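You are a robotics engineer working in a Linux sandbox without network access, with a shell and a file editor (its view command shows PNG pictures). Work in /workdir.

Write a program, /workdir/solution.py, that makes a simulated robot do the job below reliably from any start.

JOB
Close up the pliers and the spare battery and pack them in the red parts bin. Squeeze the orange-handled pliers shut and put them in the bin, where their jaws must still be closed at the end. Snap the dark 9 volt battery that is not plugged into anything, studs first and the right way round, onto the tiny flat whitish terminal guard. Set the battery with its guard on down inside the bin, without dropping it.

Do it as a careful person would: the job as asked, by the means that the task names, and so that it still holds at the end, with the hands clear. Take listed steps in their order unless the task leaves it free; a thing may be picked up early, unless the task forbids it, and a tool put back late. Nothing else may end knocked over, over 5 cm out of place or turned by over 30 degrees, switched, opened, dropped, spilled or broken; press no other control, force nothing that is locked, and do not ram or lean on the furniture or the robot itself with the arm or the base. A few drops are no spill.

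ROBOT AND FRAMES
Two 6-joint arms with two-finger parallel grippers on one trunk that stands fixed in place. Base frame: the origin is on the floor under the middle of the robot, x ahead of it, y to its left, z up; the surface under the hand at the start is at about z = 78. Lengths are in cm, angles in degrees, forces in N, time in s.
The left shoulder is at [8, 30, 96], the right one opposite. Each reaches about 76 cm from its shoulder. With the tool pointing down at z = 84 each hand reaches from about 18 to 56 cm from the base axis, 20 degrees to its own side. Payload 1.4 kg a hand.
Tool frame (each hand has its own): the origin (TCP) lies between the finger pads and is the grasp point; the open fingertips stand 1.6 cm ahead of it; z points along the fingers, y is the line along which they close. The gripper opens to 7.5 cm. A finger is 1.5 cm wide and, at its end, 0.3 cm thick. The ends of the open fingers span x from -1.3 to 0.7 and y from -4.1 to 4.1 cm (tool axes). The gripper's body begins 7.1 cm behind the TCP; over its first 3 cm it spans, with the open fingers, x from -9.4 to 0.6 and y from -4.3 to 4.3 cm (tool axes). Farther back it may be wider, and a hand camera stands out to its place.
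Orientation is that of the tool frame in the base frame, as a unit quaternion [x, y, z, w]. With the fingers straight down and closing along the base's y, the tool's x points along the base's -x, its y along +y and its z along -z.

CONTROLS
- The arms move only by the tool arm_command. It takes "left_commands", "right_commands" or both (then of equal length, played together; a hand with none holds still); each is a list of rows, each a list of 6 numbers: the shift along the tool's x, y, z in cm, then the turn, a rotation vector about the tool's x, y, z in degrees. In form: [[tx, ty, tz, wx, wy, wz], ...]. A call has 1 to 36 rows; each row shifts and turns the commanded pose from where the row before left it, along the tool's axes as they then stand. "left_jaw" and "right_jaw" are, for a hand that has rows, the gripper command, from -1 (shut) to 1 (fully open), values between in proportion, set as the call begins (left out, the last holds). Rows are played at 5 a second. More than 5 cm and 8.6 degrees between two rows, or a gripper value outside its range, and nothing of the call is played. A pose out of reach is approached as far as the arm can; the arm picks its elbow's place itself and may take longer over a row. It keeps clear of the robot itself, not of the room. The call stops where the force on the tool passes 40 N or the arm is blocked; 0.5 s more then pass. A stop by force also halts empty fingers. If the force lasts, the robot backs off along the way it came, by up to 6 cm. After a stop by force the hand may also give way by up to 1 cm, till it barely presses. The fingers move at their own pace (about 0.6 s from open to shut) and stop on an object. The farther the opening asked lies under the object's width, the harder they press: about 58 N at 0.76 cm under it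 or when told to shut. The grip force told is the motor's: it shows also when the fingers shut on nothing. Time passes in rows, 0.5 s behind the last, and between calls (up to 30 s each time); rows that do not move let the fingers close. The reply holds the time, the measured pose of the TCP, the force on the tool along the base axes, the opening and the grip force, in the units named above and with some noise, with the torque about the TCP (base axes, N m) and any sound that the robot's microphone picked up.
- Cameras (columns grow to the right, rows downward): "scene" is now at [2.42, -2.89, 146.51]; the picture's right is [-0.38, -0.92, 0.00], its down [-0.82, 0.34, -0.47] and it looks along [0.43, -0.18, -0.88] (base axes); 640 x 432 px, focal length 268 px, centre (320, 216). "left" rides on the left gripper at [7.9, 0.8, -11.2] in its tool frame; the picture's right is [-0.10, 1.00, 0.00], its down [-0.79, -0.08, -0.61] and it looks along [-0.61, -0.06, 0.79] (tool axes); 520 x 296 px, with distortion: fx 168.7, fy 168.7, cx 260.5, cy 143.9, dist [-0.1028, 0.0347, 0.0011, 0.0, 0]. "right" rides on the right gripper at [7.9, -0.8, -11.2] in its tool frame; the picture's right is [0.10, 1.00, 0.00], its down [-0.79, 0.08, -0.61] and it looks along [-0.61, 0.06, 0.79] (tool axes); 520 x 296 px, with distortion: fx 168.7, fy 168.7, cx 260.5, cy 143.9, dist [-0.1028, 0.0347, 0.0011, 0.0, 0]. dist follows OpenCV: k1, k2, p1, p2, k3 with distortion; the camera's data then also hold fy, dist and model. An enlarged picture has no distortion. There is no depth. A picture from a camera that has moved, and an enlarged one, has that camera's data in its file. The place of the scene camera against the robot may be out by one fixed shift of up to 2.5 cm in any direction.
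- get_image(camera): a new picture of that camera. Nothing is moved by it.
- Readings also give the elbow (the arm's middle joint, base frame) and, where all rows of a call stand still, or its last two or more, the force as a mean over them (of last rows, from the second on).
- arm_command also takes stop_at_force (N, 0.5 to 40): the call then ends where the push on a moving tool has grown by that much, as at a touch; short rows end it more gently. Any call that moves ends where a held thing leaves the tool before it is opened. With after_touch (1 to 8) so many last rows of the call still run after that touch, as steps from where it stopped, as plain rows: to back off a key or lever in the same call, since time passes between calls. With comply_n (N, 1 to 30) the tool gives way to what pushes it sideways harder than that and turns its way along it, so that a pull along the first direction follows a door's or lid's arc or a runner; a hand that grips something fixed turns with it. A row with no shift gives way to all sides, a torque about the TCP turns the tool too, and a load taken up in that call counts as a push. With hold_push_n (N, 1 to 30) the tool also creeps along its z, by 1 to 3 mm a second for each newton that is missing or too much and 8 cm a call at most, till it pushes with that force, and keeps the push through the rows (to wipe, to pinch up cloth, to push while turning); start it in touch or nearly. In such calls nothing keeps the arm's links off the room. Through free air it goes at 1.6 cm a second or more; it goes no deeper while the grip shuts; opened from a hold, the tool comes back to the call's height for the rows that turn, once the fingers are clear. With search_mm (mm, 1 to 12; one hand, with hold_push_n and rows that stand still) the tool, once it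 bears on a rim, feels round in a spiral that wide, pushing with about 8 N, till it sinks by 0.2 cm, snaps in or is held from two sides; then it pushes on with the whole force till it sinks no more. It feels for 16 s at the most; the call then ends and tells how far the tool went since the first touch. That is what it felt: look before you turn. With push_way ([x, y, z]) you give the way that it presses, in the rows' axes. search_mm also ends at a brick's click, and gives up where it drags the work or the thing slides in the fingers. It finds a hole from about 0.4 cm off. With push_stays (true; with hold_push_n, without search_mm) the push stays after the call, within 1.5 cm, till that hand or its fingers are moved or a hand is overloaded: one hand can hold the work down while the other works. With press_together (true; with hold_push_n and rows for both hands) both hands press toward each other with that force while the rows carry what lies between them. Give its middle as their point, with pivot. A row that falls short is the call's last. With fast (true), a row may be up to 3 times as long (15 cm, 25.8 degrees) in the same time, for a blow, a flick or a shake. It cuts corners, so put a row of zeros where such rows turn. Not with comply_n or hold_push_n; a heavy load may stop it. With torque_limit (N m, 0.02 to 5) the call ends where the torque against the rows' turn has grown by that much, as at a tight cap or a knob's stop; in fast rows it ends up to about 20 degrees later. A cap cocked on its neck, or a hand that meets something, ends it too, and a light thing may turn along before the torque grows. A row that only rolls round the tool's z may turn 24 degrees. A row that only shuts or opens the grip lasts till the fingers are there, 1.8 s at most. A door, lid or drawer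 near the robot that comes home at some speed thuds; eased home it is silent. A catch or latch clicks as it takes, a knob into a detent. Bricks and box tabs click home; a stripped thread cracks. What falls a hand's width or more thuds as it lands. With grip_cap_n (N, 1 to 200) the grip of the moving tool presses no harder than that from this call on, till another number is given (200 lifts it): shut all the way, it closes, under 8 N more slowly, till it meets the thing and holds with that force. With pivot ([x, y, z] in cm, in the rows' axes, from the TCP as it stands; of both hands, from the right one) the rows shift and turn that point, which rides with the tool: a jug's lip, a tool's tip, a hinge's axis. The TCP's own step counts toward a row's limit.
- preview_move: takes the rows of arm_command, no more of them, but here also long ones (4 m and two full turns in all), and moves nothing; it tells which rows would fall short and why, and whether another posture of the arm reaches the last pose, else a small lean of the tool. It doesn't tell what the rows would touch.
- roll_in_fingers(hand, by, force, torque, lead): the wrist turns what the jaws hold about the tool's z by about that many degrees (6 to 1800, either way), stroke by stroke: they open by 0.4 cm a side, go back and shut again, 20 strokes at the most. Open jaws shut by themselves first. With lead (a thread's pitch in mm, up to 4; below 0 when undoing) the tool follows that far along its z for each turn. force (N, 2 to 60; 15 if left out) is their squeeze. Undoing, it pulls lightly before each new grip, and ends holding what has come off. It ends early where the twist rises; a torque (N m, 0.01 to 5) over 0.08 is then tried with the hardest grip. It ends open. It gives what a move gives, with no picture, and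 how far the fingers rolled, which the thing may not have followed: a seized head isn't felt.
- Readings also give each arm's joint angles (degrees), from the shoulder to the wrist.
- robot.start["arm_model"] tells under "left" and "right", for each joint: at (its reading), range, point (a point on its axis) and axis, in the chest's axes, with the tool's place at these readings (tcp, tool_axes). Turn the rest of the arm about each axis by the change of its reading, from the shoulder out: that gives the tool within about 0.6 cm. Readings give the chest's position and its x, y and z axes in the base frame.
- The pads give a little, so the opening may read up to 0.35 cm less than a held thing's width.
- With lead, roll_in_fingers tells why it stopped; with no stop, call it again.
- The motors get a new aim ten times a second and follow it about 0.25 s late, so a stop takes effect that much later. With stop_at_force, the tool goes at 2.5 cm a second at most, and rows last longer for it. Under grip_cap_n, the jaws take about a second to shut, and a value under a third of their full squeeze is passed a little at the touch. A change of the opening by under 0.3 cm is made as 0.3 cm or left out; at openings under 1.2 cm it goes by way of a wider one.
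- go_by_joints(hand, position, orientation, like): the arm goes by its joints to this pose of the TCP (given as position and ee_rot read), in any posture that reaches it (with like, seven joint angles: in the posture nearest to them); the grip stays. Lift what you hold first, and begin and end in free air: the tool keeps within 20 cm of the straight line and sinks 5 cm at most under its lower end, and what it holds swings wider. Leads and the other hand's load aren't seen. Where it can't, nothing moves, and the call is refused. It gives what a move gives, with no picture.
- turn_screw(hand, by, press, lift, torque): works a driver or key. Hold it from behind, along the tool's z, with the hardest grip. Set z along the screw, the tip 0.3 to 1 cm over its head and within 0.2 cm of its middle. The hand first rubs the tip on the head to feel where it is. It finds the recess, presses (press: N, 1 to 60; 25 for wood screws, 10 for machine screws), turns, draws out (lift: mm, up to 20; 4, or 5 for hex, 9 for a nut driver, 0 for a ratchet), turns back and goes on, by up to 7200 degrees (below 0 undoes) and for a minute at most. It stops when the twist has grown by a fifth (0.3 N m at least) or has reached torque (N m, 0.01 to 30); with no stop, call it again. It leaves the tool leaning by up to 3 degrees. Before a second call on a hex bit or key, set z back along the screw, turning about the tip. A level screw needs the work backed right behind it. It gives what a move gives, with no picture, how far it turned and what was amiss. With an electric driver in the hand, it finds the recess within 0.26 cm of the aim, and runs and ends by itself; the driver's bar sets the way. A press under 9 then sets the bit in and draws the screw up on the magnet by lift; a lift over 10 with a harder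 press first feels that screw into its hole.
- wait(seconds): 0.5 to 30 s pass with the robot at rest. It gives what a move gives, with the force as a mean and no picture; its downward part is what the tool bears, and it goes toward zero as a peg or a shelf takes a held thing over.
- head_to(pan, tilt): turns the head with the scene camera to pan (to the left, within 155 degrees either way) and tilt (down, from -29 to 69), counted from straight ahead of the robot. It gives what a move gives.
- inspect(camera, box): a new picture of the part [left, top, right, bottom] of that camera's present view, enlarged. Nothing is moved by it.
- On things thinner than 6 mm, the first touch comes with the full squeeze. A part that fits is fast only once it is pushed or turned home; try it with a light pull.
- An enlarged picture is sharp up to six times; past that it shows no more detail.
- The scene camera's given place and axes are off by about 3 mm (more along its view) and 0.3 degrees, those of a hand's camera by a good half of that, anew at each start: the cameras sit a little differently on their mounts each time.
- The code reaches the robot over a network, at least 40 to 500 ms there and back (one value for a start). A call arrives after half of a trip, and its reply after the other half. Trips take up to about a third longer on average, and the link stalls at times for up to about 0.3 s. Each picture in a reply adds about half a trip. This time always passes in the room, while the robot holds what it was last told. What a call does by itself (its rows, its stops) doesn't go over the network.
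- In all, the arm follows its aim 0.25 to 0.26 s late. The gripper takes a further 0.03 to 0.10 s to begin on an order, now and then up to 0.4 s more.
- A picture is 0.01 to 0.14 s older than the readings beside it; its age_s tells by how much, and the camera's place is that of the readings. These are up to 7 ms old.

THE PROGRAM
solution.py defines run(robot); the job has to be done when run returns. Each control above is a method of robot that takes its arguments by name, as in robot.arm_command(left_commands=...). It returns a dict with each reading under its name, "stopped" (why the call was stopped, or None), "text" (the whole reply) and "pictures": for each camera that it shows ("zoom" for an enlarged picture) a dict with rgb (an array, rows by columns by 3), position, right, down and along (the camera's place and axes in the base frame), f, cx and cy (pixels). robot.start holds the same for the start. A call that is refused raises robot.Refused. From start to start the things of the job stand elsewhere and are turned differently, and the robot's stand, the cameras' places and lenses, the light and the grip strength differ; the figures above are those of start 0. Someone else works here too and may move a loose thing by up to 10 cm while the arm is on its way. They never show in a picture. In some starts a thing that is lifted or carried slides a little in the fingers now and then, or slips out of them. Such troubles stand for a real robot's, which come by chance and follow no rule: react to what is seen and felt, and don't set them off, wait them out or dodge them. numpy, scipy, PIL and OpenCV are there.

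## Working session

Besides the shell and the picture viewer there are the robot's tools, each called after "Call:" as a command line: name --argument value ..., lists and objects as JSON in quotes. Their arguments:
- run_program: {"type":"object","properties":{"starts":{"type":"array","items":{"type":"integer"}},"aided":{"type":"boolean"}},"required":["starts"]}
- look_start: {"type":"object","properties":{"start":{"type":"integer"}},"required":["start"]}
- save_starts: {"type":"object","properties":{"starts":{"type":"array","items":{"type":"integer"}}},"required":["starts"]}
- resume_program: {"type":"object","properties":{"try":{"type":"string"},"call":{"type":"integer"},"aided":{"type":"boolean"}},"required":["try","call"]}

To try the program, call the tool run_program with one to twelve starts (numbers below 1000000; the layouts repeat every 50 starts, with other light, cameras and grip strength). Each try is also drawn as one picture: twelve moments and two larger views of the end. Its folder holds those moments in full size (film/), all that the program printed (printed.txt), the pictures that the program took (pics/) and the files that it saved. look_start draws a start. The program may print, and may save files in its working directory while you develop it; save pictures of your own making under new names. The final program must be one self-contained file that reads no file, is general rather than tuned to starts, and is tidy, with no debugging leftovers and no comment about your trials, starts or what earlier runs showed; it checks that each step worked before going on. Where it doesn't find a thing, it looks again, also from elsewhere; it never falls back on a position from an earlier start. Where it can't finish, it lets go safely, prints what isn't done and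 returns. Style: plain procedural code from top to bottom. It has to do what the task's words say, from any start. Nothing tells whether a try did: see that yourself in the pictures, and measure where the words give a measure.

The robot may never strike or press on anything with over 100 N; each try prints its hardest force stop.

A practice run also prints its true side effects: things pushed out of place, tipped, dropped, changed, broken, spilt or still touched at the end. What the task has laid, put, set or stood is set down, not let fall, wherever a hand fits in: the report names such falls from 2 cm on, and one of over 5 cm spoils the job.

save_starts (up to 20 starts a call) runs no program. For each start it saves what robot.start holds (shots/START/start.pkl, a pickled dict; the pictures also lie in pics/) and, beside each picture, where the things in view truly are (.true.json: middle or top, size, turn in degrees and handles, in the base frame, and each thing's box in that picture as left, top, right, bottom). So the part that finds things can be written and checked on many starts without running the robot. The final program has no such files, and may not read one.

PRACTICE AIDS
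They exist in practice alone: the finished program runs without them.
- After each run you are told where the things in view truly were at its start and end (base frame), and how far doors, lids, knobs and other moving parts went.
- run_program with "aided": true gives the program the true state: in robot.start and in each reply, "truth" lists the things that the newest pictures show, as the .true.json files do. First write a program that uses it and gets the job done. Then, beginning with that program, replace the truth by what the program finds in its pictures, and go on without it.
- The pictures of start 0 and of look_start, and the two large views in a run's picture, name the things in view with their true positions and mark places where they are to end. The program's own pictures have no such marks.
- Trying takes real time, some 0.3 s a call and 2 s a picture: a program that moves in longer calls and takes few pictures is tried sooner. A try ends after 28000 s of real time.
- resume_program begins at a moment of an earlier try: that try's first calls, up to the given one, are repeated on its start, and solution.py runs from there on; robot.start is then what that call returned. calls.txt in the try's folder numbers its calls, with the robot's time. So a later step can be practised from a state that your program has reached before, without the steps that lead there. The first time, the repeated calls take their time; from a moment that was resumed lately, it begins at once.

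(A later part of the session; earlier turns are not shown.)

View /workdir/v/a.png

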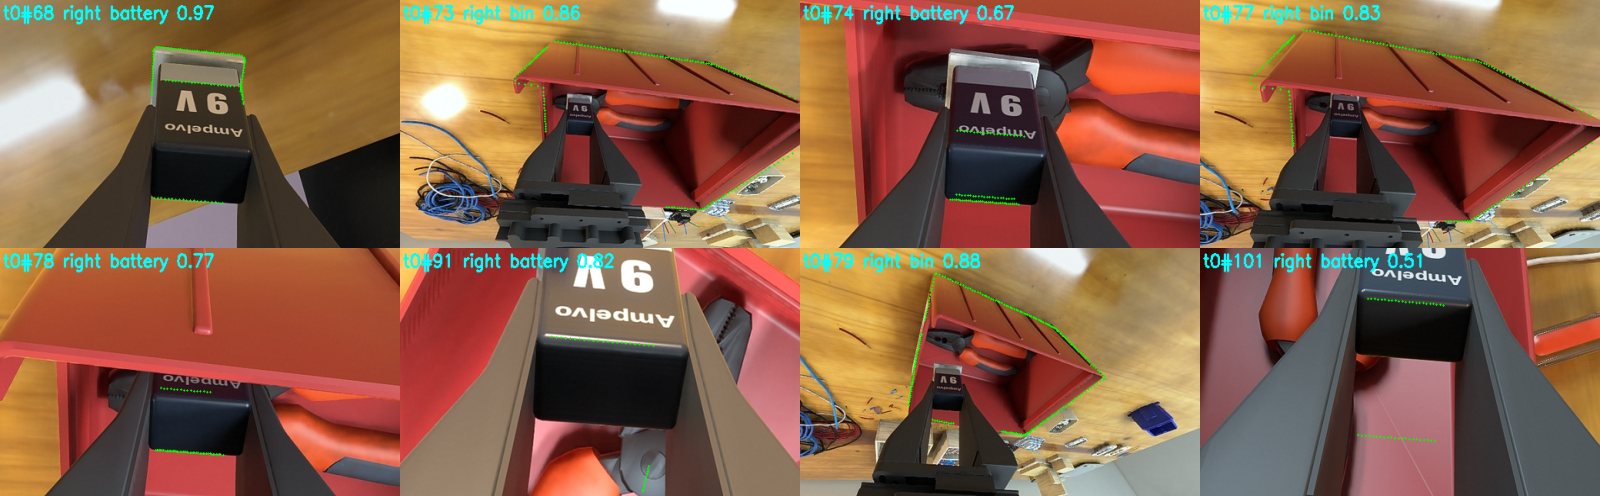

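```bash
cd /workdir && wc -l src/* && cat src/a_shapes.py src/b_plan.py
```

```text
  240 src/a_shapes.py
  312 src/b_plan.py
  271 src/c_sight.py
  178 src/d_motion.py
  125 src/e_look.py
  229 src/f_job.py
 1355 total
"""Squeezes the pliers shut and packs them in the red bin, then snaps the spare battery onto its guard and packs it too.

Poses are 4 x 4 matrices in cm. The things are found by fitting their outlines to the pictures. The hands do not lie
quite where their readings say, so before each close move a hand's own camera is used to set its readings right.
"""
import functools
import itertools

import cv2
import numpy as np
from numpy.linalg import inv, norm
from scipy.spatial import ConvexHull
from scipy.spatial.transform import Rotation

TABLE = 78.0
FULL_GAP = 7.5
SIDE = {"left": 1, "right": -1}

link = {}       # the robot and its newest readings
cameras = {}    # for each camera: its whole view; for a hand's camera, as seen from the tool
error = {}      # for each hand: the shift and turn from its reading to where it is seen to be
wanted = {}     # for each hand: the reading that it was last sent to
aim = {}        # for each hand: the pose that its motors are told, which its soft joints stay short of
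things = {}     # for each thing: its pose
state = {}      # what else is known of the things
held = {}       # the thing that is carried: its name, the hand, its pose in the tool frame and the fingers' gap
dice = np.random.default_rng(0)


class Trouble(Exception):
    """A step did not work."""


# ---------------------------------------------------------------- poses

def turn(axes, degrees):
    return Rotation.from_euler(axes, degrees, degrees=True).as_matrix()


def rotation(vector):
    return Rotation.from_rotvec(vector, degrees=True).as_matrix()


def rotation_vector(axes):
    return Rotation.from_matrix(axes).as_rotvec(degrees=True)


def frame(place=(0, 0, 0), axes=np.eye(3)):
    place, axes = np.asarray(place, float), np.asarray(axes)
    pose = np.zeros(np.broadcast_shapes(place.shape[:-1], axes.shape[:-2]) + (4, 4))
    pose[..., :3, :3], pose[..., :3, 3], pose[..., 3, 3] = axes, place, 1
    return pose


def apply(pose, points):
    points = np.asarray(points, float)
    if points.ndim == 1:
        return pose[..., :3, :3] @ points + pose[..., :3, 3]
    return points @ np.swapaxes(pose[..., :3, :3], -1, -2) + pose[..., None, :3, 3]


def moved(pose, shift):
    return frame(pose[..., :3, 3] + shift, pose[..., :3, :3])


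def raised(pose, height):
    return moved(pose, np.multiply.outer(height, (0, 0, 1)))


def turned(pose, axes, about):
    return frame(about - axes @ about, axes) @ pose


def squared(pose, way, about):
    """The pose, turned till the nearest of its axes lies along the way."""
    shares = way @ pose[:3, :3]
    nearest = abs(shares).argmax()
    return turned(pose, Rotation.align_vectors(way, pose[:3, nearest] * np.sign(shares[nearest]))[0].as_matrix(), about)


def difference(pose, other):
    """The shift and the rotation vector that lead from one pose to the other."""
    return other[..., :3, 3] - pose[..., :3, 3], rotation_vector(other[..., :3, :3] @ inv(pose[..., :3, :3]))


def between(pose, other, share):
    shift, angle = difference(pose, other)
    return frame(pose[:3, 3] + np.multiply.outer(share, shift), rotation(np.multiply.outer(share, angle)) @ pose[:3, :3])


def pointing(yaw, pitch=0.0):
    """Tool axes with the fingers down, the hand's camera looking toward yaw, the fingers swung that way by pitch."""
    return turn("z", yaw) @ np.diag([-1.0, 1, -1]) @ turn("y", -pitch)


# ---------------------------------------------------------------- shapes

GREY, RED, DARK, GRIP, GRIP_ON_RED, GREY_OR_DARK = range(6)     # the colour cue that sets a piece off from its surroundings
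CUES = np.array([(-0.5, -0.5, 1), (1, -1.6, 0.3), (-0.33, -0.33, -0.33), (0, -1, 0), (0, 1, -1)], "f4") / 255
CIRCLE = [(np.cos(a), np.sin(a)) for a in np.arange(16) * np.pi / 8]
BIN_FLOOR = 0.4
GUARD_TOP = 0.4
STUDS_MEET = 0.6        # the battery's height over the table when its studs bear on the guard's
PLIERS_OPEN = 30


def block(xs, ys, zs):
    return np.array(list(itertools.product(xs, ys, zs)), float)


def rounded_block(xs, ys, zs, radius):
    corners = block(xs, ys, zs)
    signs = np.sign(corners - corners.mean(0))
    ways = block((0, 1), (0, 1), (0, 1))[1:]
    ways /= norm(ways, axis=1)[:, None]
    return (corners[:, None] + signs[:, None] * (ways - 1) * radius).reshape(-1, 3)


def disc(x, y, radius, zs):
    return np.array([(x + radius * c, y + radius * s, z) for c, s in CIRCLE for z in zs])


def piece(corners, cue=None, spacing=0.5):
    """A convex piece. Each point along its edges comes with the edge's way and the normals of the two faces there."""
    hull = ConvexHull(corners)
    normals, edges = hull.equations[:, :3], []
    for k, face in enumerate(hull.simplices):
        for i, other in enumerate(hull.neighbors[k]):
            if k < other and normals[k] @ normals[other] < 0.9999:
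                a, b = corners[np.delete(face, i)]
                count = round(norm(b - a) / spacing)
                edges += [(a + (b - a) * (j + 0.5) / count, (b - a) / norm(b - a), normals[k], normals[other]) for j in range(count)]
    return {"corners": corners[hull.vertices], "planes": np.unique(hull.equations.round(5), axis=0),
            "edges": np.reshape(edges, (-1, 4, 3)), "cue": cue}


def shape(pieces, spacing=1.0):
    """A body made of convex pieces, with points spread over it about that far apart."""
    points = np.vstack([part["corners"] for part in pieces] + [part["edges"][:, 0] for part in pieces])
    outermost = (points @ block(*[(-1, 0, 1)] * 3).T).argmax(0)
    points = points[np.union1d(outermost, np.unique(np.round(points / spacing * 2), axis=0, return_index=True)[1])]
    drawn = [part for part in pieces if part["cue"] is not None] or pieces
    return {"pieces": pieces, "points": points, "middle": (points.min(0) + points.max(0)) / 2, "size": norm(np.ptp(points, axis=0)),
            "edges": np.vstack([part["edges"] for part in drawn]),
            "cues": np.concatenate([[part["cue"]] * len(part["edges"]) for part in drawn])}


@functools.cache
def pliers_shape(opening, face):
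    """Origin under the pivot, x toward the jaws. The curved handle lies toward +y, or with face -1 toward -y."""
    curved = [(-0.6, 1.3, 2.5), (-1.7, 0.35, 3.35), (-2.8, 0.35, 3.42), (-4.6, 1.2, 3.48), (-7, 1.52, 3.92), (-10, 1.72, 4.18),
              (-12, 1.75, 3.92), (-13.3, 1.65, 3.5), (-14.05, 1.9, 3.0), (-14.35, 2.3, 2.55)]
    straight = [(-1.6, 1.1, 2.3), (-2, 0.65, 2.9), (-3.2, 0.27, 3.24), (-5.3, 0.58, 2.67), (-11.5, 0.27, 2.6), (-13.5, 0.42, 2.44),
                (-14.7, 0.65, 2.2), (-15.2, 1.0, 1.85), (-15.4, 1.3, 1.55)]
    jaw = np.array([(x, y, z) for x, y in [(0.5, -1.55), (2, -1.5), (4, -1.15), (5.95, -0.5), (5.95, 0), (0.5, 0)] for z in (0.45, 1.35)])
    pieces = [piece(disc(0, 0, 1.25, (0.3, 1.5)))]
    for sections, side in ((curved, face), (straight, -face)):
        rings = [[(x, (inner + outer + (outer - inner) * c) / 2, 0.9 + min(0.4 * (outer - inner), 0.9) * s) for c, s in CIRCLE]
                 for x, inner, outer in sections]
        half = [(np.array(a + b), GRIP) for a, b in zip(rings, rings[1:])] + [(jaw, GREY), (block((-1.7, 0.2), (0, 1.6), (0.6, 1.2)), None)]
        pieces += [piece(corners * [1, side, 1] @ turn("z", side * opening / 2), cue, 0.4) for corners, cue in half]
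    return shape(pieces, 2.0)


@functools.cache
def bin_shape():
    """Origin under the middle, the low front wall toward -y."""
    pieces = []
    for xs, ys, height in (((-1, -0.96), (-1, 1), 12.5), ((0.96, 1), (-1, 1), 12.5), ((-1, 1), (0.96, 1), 12.5),
                           ((-1, 1), (-1, -0.97), 6.15), ((-1, 1), (-1, 1), BIN_FLOOR)):
        corners = block(xs, ys, (0, height))
        corners[:, :2] *= [7.0, 11.3] + corners[:, 2:] * 0.036
        pieces.append(piece(corners, RED, 0.4))
    return shape(pieces)


def guard_plate(top):
    return piece(rounded_block((-1.51, 1.51), (-1.01, 1.01), (top - GUARD_TOP, top), 0.04), GREY, 0.08)


@functools.cache
def guard_shape():
    """Origin under the middle, the ring toward +x and the small stud toward -x."""
    return shape([guard_plate(GUARD_TOP), piece(block((-1, 1), (-0.35, 0.35), (0.3, 0.6)))])


@functools.cache
def battery_shape(guarded):
    """Origin between the ends of the studs, the small one toward +x; the labels' dark parts end short of that end."""
    case = piece(rounded_block((-1.3, 1.3), (-0.85, 0.85), (0.25, 4.65), 0.1), GREY_OR_DARK, 0.1)
    labels = piece(block((-1.1, 1.1), (-0.85, 0.85), (1.44, 4.5)), DARK, 0.1)
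    labels["edges"] = labels["edges"][(labels["edges"][:, 0, 2] < 1.45) & (abs(labels["edges"][:, 1, 0]) > 0.9)]
    return shape([case, labels, piece(block((-1, 0.9), (-0.35, 0.35), (0, 0.3)))] + [guard_plate(0)] * guarded)


def shape_of(name):
    if name == "pliers":
        return pliers_shape(state["opening"], state["face"])
    if name == "battery":
        return battery_shape(state["guarded"])
    return bin_shape() if name == "bin" else guard_shape()


def hand_shape(hand, gap):
    return gripper_shape(SIDE[hand], round(gap * 5) / 5)


@functools.cache
def gripper_shape(side, gap):
    """In the tool frame: the fingers, the gripper's body, the wrist, the camera and its stalk."""
    tip = block((-0.8, 0.6), (0, 0.3), (1.6,))
    middle = np.array([(0.7, 0, -1.5), (-3.4, 0, -1.5), (-3.4, 0.6, -1.5), (0.7, 0.9, -1.5)])
    root = block((-9.5, 0.8), (0, 2.3), (-5.3, -7.1))
    parts = [(np.vstack(pair) + [0, gap / 2, 0]) * [1, way, 1] for pair in ((tip, middle), (middle, root)) for way in (1, -1)]
    parts += [block((-9.6, 0.8), (-4.3, 4.3), (-8.5, -5.8)), block((-9.4, -7), (-1.5, 1.5), (-11.3, -8.5)),
              disc(-4.4, 0, 3, (-8.5, -21))[np.arange(32) % 4 < 2],
              block((-1.1, 1.1), (-1.1, 1.1), (-1.1, 1.1)) @ turn("y", 38) + [8.7, 0.85 * side, -12.0],
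              np.vstack([block((x,), (y - 0.4, y + 0.4), (-12.3, -11.4)) for x, y in ((-1.5, 0), (7.5, 0.8 * side))])]
    return shape([piece(corners, spacing=1.0) for corners in parts])


def middle_of(name, pose):
    return apply(pose, shape_of(name)["middle"])


def lowest(poses, points):
    return (poses[..., 2, :3] @ points.T).min(-1) + poses[..., 2, 3]


def resting(name, poses, floor=TABLE):
    return raised(poses, floor - lowest(poses, shape_of(name)["points"]))


def in_bin(name, pose):
    return name != "bin" and "bin" in things and (abs(apply(inv(things["bin"]), middle_of(name, pose))[:2]) < (7, 11.3)).all()


def levelled(name, pose):
    """The nearest pose in which the thing rests on one of its sides."""
    return resting(name, squared(pose, (0, 0, 1), middle_of(name, pose)), TABLE + BIN_FLOOR * in_bin(name, pose))


# ---------------------------------------------------------------- the arms

UPPER_ARM, FOREARM, ELBOW_STRAIGHT, WRIST, HAND, OFFSET = 26.4, 25.23, 13.76, 7.4, 16.63, 4.4
LEAST_BEND = 14     # degrees; a straighter arm cannot be steered finely
TRUNK = 12          # cm ahead of the shoulders that the wrist has to stay
LEVEL_TOOL = np.array([[0, 0, 1.0], [0, 1, 0], [-1, 0, 0]])


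def shoulder(hand):
    return np.array([6.0, 30 * SIDE[hand], 96])


def as_seen(hand, pose):
    shift, axes = error[hand]
    return frame(pose[..., :3, 3] + shift, axes @ pose[..., :3, :3])


def as_read(hand, pose):
    shift, axes = error[hand]
    return frame(pose[..., :3, 3] - shift, axes.T @ pose[..., :3, :3])


def reading(hand):
    return frame(link[hand + "_position"], Rotation.from_quat(link[hand + "_ee_rot"]).as_matrix())


def tool(hand):
    return as_seen(hand, reading(hand))


def gap_of(hand):
    return link[hand + "_finger_gap"]


def joints(hand, poses):
    """The six joint angles that come nearest to tool poses, and how many degrees they keep from the arm's limits."""
    poses = as_read(hand, poses.reshape(-1, 4, 4))
    wrist = apply(poses, (-OFFSET, 0, -HAND)) - shoulder(hand)
    swing = np.degrees(np.arctan2(wrist[:, 1], wrist[:, 0]))
    axes = turn("z", -swing[:, None]) @ poses[:, :3, :3]
    dip, slant = np.arctan2(-axes[:, 2, 2], axes[:, 0, 2]), np.arcsin(np.clip(axes[:, 1, 2], -1, 1))
    out = np.hypot(wrist[:, 0], wrist[:, 1]) - 2 - WRIST * np.cos(dip)
    up = wrist[:, 2] + WRIST * np.sin(dip)
    span = np.hypot(out, up)
    bend = np.arccos(np.clip((span ** 2 - UPPER_ARM ** 2 - FOREARM ** 2) / (2 * UPPER_ARM * FOREARM), -1, np.cos(np.radians(LEAST_BEND))))
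    lean = 90 - np.degrees(np.arctan2(up, out) + np.arctan2(FOREARM * np.sin(bend), UPPER_ARM + FOREARM * np.cos(bend)))
    elbow = np.degrees(bend) + ELBOW_STRAIGHT
    dip, slant = np.degrees(dip), np.degrees(slant)
    rest = np.swapaxes(turn("YZ", np.c_[dip, slant]) @ LEVEL_TOOL, 1, 2) @ axes
    q = np.c_[swing, lean, elbow, dip - lean - elbow + 90, slant, np.degrees(np.arctan2(rest[:, 1, 0], rest[:, 0, 0]))]
    slack = [(UPPER_ARM + FOREARM - span) * 6, (wrist[:, 0] - TRUNK) * 4, lean + 40, 165 - elbow,
             88 - abs(q[:, 3]), 80 - abs(slant), 118 - abs(q[:, 5])]
    return q, np.min(slack, axis=0)


def tool_poses(hand, q):
    """The tool poses for rows of joint angles."""
    swing, lean, elbow, flex, slant, roll = q.reshape(-1, 6).T
    dip = lean + elbow - 90 + flex
    falls = np.radians([lean - 90, lean + elbow - 90 - ELBOW_STRAIGHT, dip])
    lengths = np.array([UPPER_ARM, FOREARM, WRIST])
    out, up = 2 + lengths @ np.cos(falls), -lengths @ np.sin(falls)
    wrist = shoulder(hand) + np.c_[out * np.cos(np.radians(swing)), out * np.sin(np.radians(swing)), up]
    axes = turn("ZYZ", np.c_[swing, dip, slant]) @ LEVEL_TOOL @ turn("z", roll[:, None])
    return as_seen(hand, frame(wrist + axes @ [OFFSET, 0, HAND], axes))


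def parked(hand):
    """Out of the head's view and the other arm's way, with the hand's camera toward the middle of the table."""
    return as_seen(hand, frame((36, 38 * SIDE[hand], 99), pointing(-45 * SIDE[hand], 35)))


def other_hand(hand):
    return "left" if hand == "right" else "right"


# ---------------------------------------------------------------- room to move

AMPLE = 3.0         # cm of room that are as good as any more
HOVER = 4.0         # cm above its goal from which a hand goes straight down
PLAY_TO_GRIP, PLAY_TO_LEAVE = 1.6, 0.7      # cm by which the fingers stand wider than the thing
BIN_WALLS = [((-7.5, -11.75, 0), (-6.9, 11.75, 12.5)), ((6.9, -11.75, 0), (7.5, 11.75, 12.5)),
             ((-7.5, 11.3, 0), (7.5, 11.75, 12.5)), ((-7.5, 10.4, 10.5), (7.5, 11.75, 12.5)),
             ((-7.5, -11.75, 0), (7.5, -10.75, 6.2))]


def boxes_of(name, pose):
    """Boxes (pose, low corner, high corner) that enclose a thing."""
    if name == "bin":
        return [(pose, low, high) for low, high in BIN_WALLS]
    if name == "pliers":
        boxes = []
        for side, length, width in ((state["face"], 14.4, 4.2), (-state["face"], 15.4, 3.0)):
            half = pose @ frame(axes=turn("z", -side * state["opening"] / 2))
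            for corners in (block((-length, -0.5), (0, side * width), (0, 1.8)), block((-0.5, 6), (0, -side * 1.6), (0, 1.4))):
                boxes.append((half, corners.min(0), corners.max(0)))
        return boxes
    return [(pose, shape_of(name)["points"].min(0), shape_of(name)["points"].max(0))]


def obstacles(hand, *left_out):
    boxes = [box for name, pose in things.items() if name not in left_out for box in boxes_of(name, pose)]
    return boxes + [(parked(other_hand(hand)), (-13, -8, -35), (12, 8, 3))]


def distance(poses, points, boxes):
    """For each pose, how near the points that ride with it come to the boxes."""
    poses = poses.reshape(-1, 4, 4)
    near = np.full(len(poses), 2 * AMPLE)
    points = np.vstack([points.T, np.ones(len(points))]).astype("f4")
    bounds = block(*zip(points[:3].min(1), points[:3].max(1)))
    for pose, low, high in boxes:
        local = inv(moved(pose, pose[:3, :3] @ np.add(low, high) / 2)) @ poses
        half = (np.subtract(high, low) / 2).astype("f4")
        around = apply(local, bounds)
        close = np.flatnonzero((np.maximum(around.min(1), -around.max(1)) - half).max(1) < near)
        for some in np.array_split(close, len(close) // 100 + 1):
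            out = abs(local[some, :3].astype("f4") @ points) - half[:, None]
            gaps = np.sqrt((np.maximum(out, 0) ** 2).sum(1)) + np.minimum(out.max(1), 0)
            near[some] = np.minimum(near[some], gaps.min(1))
    return near


def slack_as_room(slack):
    return (slack - 1) / 4


def room_to_work(hand, poses, gap, boxes, seeing):
    """The room that the hand has at these poses and above them; only its fingertips may come near the table.

    Where it has to see what it does, the line from its camera to its fingertips needs room too.
    """
    points = hand_shape(hand, gap)["points"]
    poses = np.concatenate([poses, raised(poses, HOVER / 2)])
    room = np.minimum(lowest(poses, points[points[:, 2] < -3]) - TABLE, slack_as_room(joints(hand, poses)[1]))
    room[room > -2] = np.minimum(room[room > -2], distance(poses[room > -2], points, boxes))
    if seeing:
        room[room > -2] = np.minimum(room[room > -2], 2 * distance(poses[room > -2], np.linspace((8, 0, -11), (0, 0, 1), 25), boxes))
    return np.minimum(room.reshape(2, -1).min(0), AMPLE)


def room_to_pass(hand, poses):
    """The room that the hand and its load have at these poses."""
    points = hand_shape(hand, gap_of(hand))["points"]
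    if held:
        points = np.vstack([points, apply(held["pose"], shape_of(held["name"])["points"])])
    return np.minimum(distance(poses, points, obstacles(hand, held.get("name"))), lowest(poses, points) - TABLE + 0.5)


def route(hand, goal):
    """A way for the hand: even moves of the joints through two turning points, which are shifted till there is room."""
    ends = np.array([tool(hand), goal])
    first, last = joints(hand, ends)[0]
    stations = np.r_[np.linspace(0, 1, 8, endpoint=False), np.linspace(1, 2, 14, endpoint=False), np.linspace(2, 3, 9)]
    tries = np.zeros((32, 2, 6))
    tries[:, :, 2] = list(itertools.product((0, 4, 8, 12), repeat=2)) * 2
    outward = ends[:, :3, 3] - shoulder(hand)
    tries[16:, :, 3:] = np.cross(outward / norm(outward, axis=1)[:, None], (0, 0, 1.5)) * tries[16:, :, 2:3]
    for spread in np.geomspace(3, 0.4, 14):
        offsets = tries.reshape(-1, 6)
        around = np.tile(ends, (len(tries), 1, 1))
        q, slack = joints(hand, frame(around[:, :3, 3] + offsets[:, :3], rotation(offsets[:, 3:]) @ around[:, :3, :3]))
        corners = np.concatenate([np.tile(first, (len(tries), 1, 1)), q.reshape(-1, 2, 6), np.tile(last, (len(tries), 1, 1))], 1)
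        poses = tool_poses(hand, blend(stations) @ corners)
        room = np.c_[room_to_pass(hand, poses).reshape(len(tries), -1), slack_as_room(slack).reshape(-1, 2)]
        tight = np.exp(-2 * np.maximum(room, 0)) - 4 * np.minimum(room, 0)
        cost = tight[:, 1:].max(1) + 3 * tight.mean(1) + 0.001 * norm(tries * [1, 1, 1, 0.4, 0.4, 0.4], axis=2).sum(1)
        best = cost.argmin()
        way, least = corners[best], room[best, 2:].min()
        if least > AMPLE - 0.5:
            break
        changes = dice.normal(size=tries.shape) * (dice.random(tries.shape) < 0.3) * [1, 1, 1, 3, 3, 2] * spread
        tries = tries[best] + changes * (np.arange(len(tries)) > 0)[:, None, None]
    return tool_poses(hand, blend(np.linspace(0, 3, 601)) @ way), least


def blend(stations):
    return np.maximum(1 - abs(stations[:, None] - np.arange(4)), 0)


# ---------------------------------------------------------------- where to grip and where to put

def grips_of(name):
    """Ways to grip a thing: the hand, the tool's pose in the thing's frame, the width between the fingers and a dislike."""
    if name == "jaws":
        holds = [((ahead, 0, 0.9), 0.8, yaw, 4.2, (4.2 - ahead) / 4) for ahead in (4.2, 3.2) for yaw in (0, 180)]
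    elif name == "pliers":
        holds = [((-4, 0.1 * state["face"], 0.9), 0.9, yaw, 6.5, 0) for yaw in (0, 180)]
    elif name == "guard":
        holds = [((0, 0, 0.2), 1.4, yaw + skew, 2 + yaw % 180 / 90 + abs(skew) / 20, abs(skew) / 60)
                 for yaw in range(0, 360, 90) for skew in (-20, 0, 20)]
    else:
        holds = [((0, 0, 3.85), 0.85, yaw, 2.6 if yaw % 180 else 1.7, 0) for yaw in range(0, 360, 90)]
    pitches = (-40, *range(-20, 61, 10)) if name == "battery" else range(-20, 51, 10)
    return [(hand, frame(point - pointing(yaw, pitch) @ (-0.1, 0, depth), pointing(yaw, pitch)), width, dislike + abs(pitch - 15) / 200)
            for hand in SIDE for point, depth, yaw, width, dislike in holds for pitch in pitches]


def present_grip():
    return [(held["hand"], inv(held["pose"]), held["gap"], 0)] if held else []


def on_floor(poses, floor=TABLE):
    """The tool poses, raised where the fingertips would lie under the floor."""
    return raised(poses, np.maximum(floor - lowest(poses, block((-0.8, 0.6), (0,), (1.6,))), 0))


def rooms(name, poses, grips, onto=None, play=PLAY_TO_GRIP):
    """The room for each grip (rows) with the thing at each of the poses (columns), and the fingers open by so much more.

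    To set it onto another thing, the camera must see past it and the wrist must stand over it, which limits the pitch.
    A narrow grip is a last resort for that, since the camera cannot tell how the row of studs tilts in it.
    """
    boxes = {hand: obstacles(hand, name, onto) for hand in {grip[0] for grip in grips}}
    room = np.array([room_to_work(hand, on_floor(poses @ grip), min(width + play, FULL_GAP), boxes[hand], onto or play == PLAY_TO_GRIP)
                     for hand, grip, width, _ in grips])
    pitches = np.degrees(np.arcsin([[-grip[1][2, 0]] for grip in grips]))
    most = np.minimum((16 - abs(pitches - 17)) / 3, [[AMPLE if grip[2] > 2 else 0.3] for grip in grips])
    return np.minimum(room, most) if onto else room


def goals_in_bin(name):
    """For each grip the best pose that is found for the thing on the bin's floor, and what the pose itself is worth.

    The pliers point toward the arm that will bring the battery, since there is room for that beside their jaws.
    """
    body, boxes, goals = shape_of(name), obstacles("left", name), []
    spread, steepest = ((2, 0.1, 6, 15, 2), 33) if name == "pliers" else ((3, 5, 60, 6, 6), 13)
    ways = (np.sign(things["bin"][0, 0] * (things["bin"][1, 3] - 6)) * 90,) if name == "pliers" else (-90, 90)
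    for grip in grips_of(name) + present_grip():
        tries = dice.normal(size=(120, 5)) * spread + np.outer(dice.choice(ways, 120), (0, 0, 1, 0, 0))
        for shrink in np.geomspace(0.6, 0.1, 9):
            poses = frame(np.clip(tries[:, :3], (-5, -9, 0), (5, 9, 0)), turn("ZXY", tries[:, 2:])) @ frame(-body["middle"])
            poses = resting(name, things["bin"] @ poses, TABLE + BIN_FLOOR)
            tilt = norm(tries[:, 3:], axis=1)
            own = enough(distance(poses, body["points"], boxes) + 0.3) - 0.3 * (tilt / steepest) ** 2 - np.maximum(tilt - steepest, 0)
            worth = own + enough(rooms(name, poses, [grip], play=PLAY_TO_LEAVE)[0])
            best = np.argsort(-worth)[:4]
            if worth[best[0]] < -60 * shrink:
                break
            tries = np.vstack([tries[best], np.repeat(tries[best], 12, axis=0) + dice.normal(size=(48, 5)) * spread * shrink])
        goals.append((poses[best[0]], own[best[0]]))
    return [np.array(column) for column in zip(*goals)]


def free_around(points):
    """How much free table there is around the places under the points."""
    cells = np.clip(np.round((points[..., :2] - GRID[0, 0, :2]) * 4).astype(int), 0, np.array(GRID.shape[:2]) - 1)
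    return state["free"][cells[..., 0], cells[..., 1]]


def goals_on_table(name):
    """Poses for the thing on free table, and what they are worth."""
    places = GRID[::12, ::12][state["free"][::12, ::12] > 3.5]
    places = places[norm(places[:, :2] - (38, 0), axis=1).argsort()[:80]]
    turns = frame(axes=turn("z", np.arange(0, 360, 30.0)[:, None])) @ frame(-shape_of(name)["middle"])
    poses = resting(name, (frame(places)[:, None] @ turns).reshape(-1, 4, 4))
    poses = poses[free_around(apply(poses, shape_of(name)["points"])).min(1) > 1]
    poses = poses[distance(poses, shape_of(name)["points"], obstacles("left", name)) > 2]
    return poses, -norm(middle_of(name, poses) - middle_of(name, things[name]), axis=1) / 200


def ease_of_snapping(poses):
    """What poses of the guard are worth for the battery to be set onto it, at best with the grip that picks it up."""
    grips = present_grip() if held.get("name") == "battery" else grips_of("battery")
    here = AMPLE if held.get("name") == "battery" else rooms("battery", things["battery"][None], grips)
    there = rooms("battery", raised(poses, STUDS_MEET), grips, "guard", PLAY_TO_LEAVE)
    return (enough(there) + np.maximum(enough(here), -0.6)).max(0)


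def goals_for_guard(name):
    poses, nearness = goals_on_table(name)
    return poses, nearness + 2 * ease_of_snapping(poses) - np.maximum(6 - free_around(poses[:, :3, 3]), 0) / 20


def goals_on_guard(_):
    return raised(things["guard"], STUDS_MEET)[None], np.zeros(1)


def choose(name, goals, onto=None):
    """The hand, grip, width and pose for the next move of a thing toward one of the goals, and whether that ends there.

    Where no grip has room both here and at a goal, the move ends on the table, where the thing can be gripped anew.
    """
    poses, own = goals
    grips = grips_of(name)
    now = present_grip() or grips
    dislikes, dislike_now = (np.array([grip[3:] for grip in some]) for some in (grips, now))
    here = np.full((1, 1), AMPLE) if held else rooms(name, things[name][None], grips)
    there = rooms(name, poses, now, onto, PLAY_TO_LEAVE)
    worth = enough(here) + enough(there) + own - dislike_now
    grip, goal = np.unravel_index(worth.argmax(), worth.shape)
    best, least, move = worth[grip, goal], min(here[grip, 0], there[grip, goal]), (*now[grip][:3], poses[goal], True)
    stops, nearness = goals_on_table(name)
    if least < 1.5 and len(stops):
        at_stop = rooms(name, stops, grips)
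        at_goal = rooms(name, poses, grips, onto, PLAY_TO_LEAVE) if held else there
        onward = (enough(at_stop) + (enough(at_goal) + own).max(1)[:, None] - dislikes).max(0)
        worth = enough(here) + enough(rooms(name, stops, now) if held else at_stop) - dislike_now + onward + nearness - (0.6 if held else 0.25)
        grip, stop = np.unravel_index(worth.argmax(), worth.shape)
        if worth[grip, stop] > best:
            best, move = worth[grip, stop], (*now[grip][:3], stops[stop], False)
    if best < enough(-0.4):
        raise Trouble(f"no hand has room to move the {name}")
    return move


def enough(room):
    """What so much room is worth: the first centimetre counts most."""
    return -1.5 * np.exp(-np.maximum(room, 0)) + 9 * np.minimum(room, 0)
```

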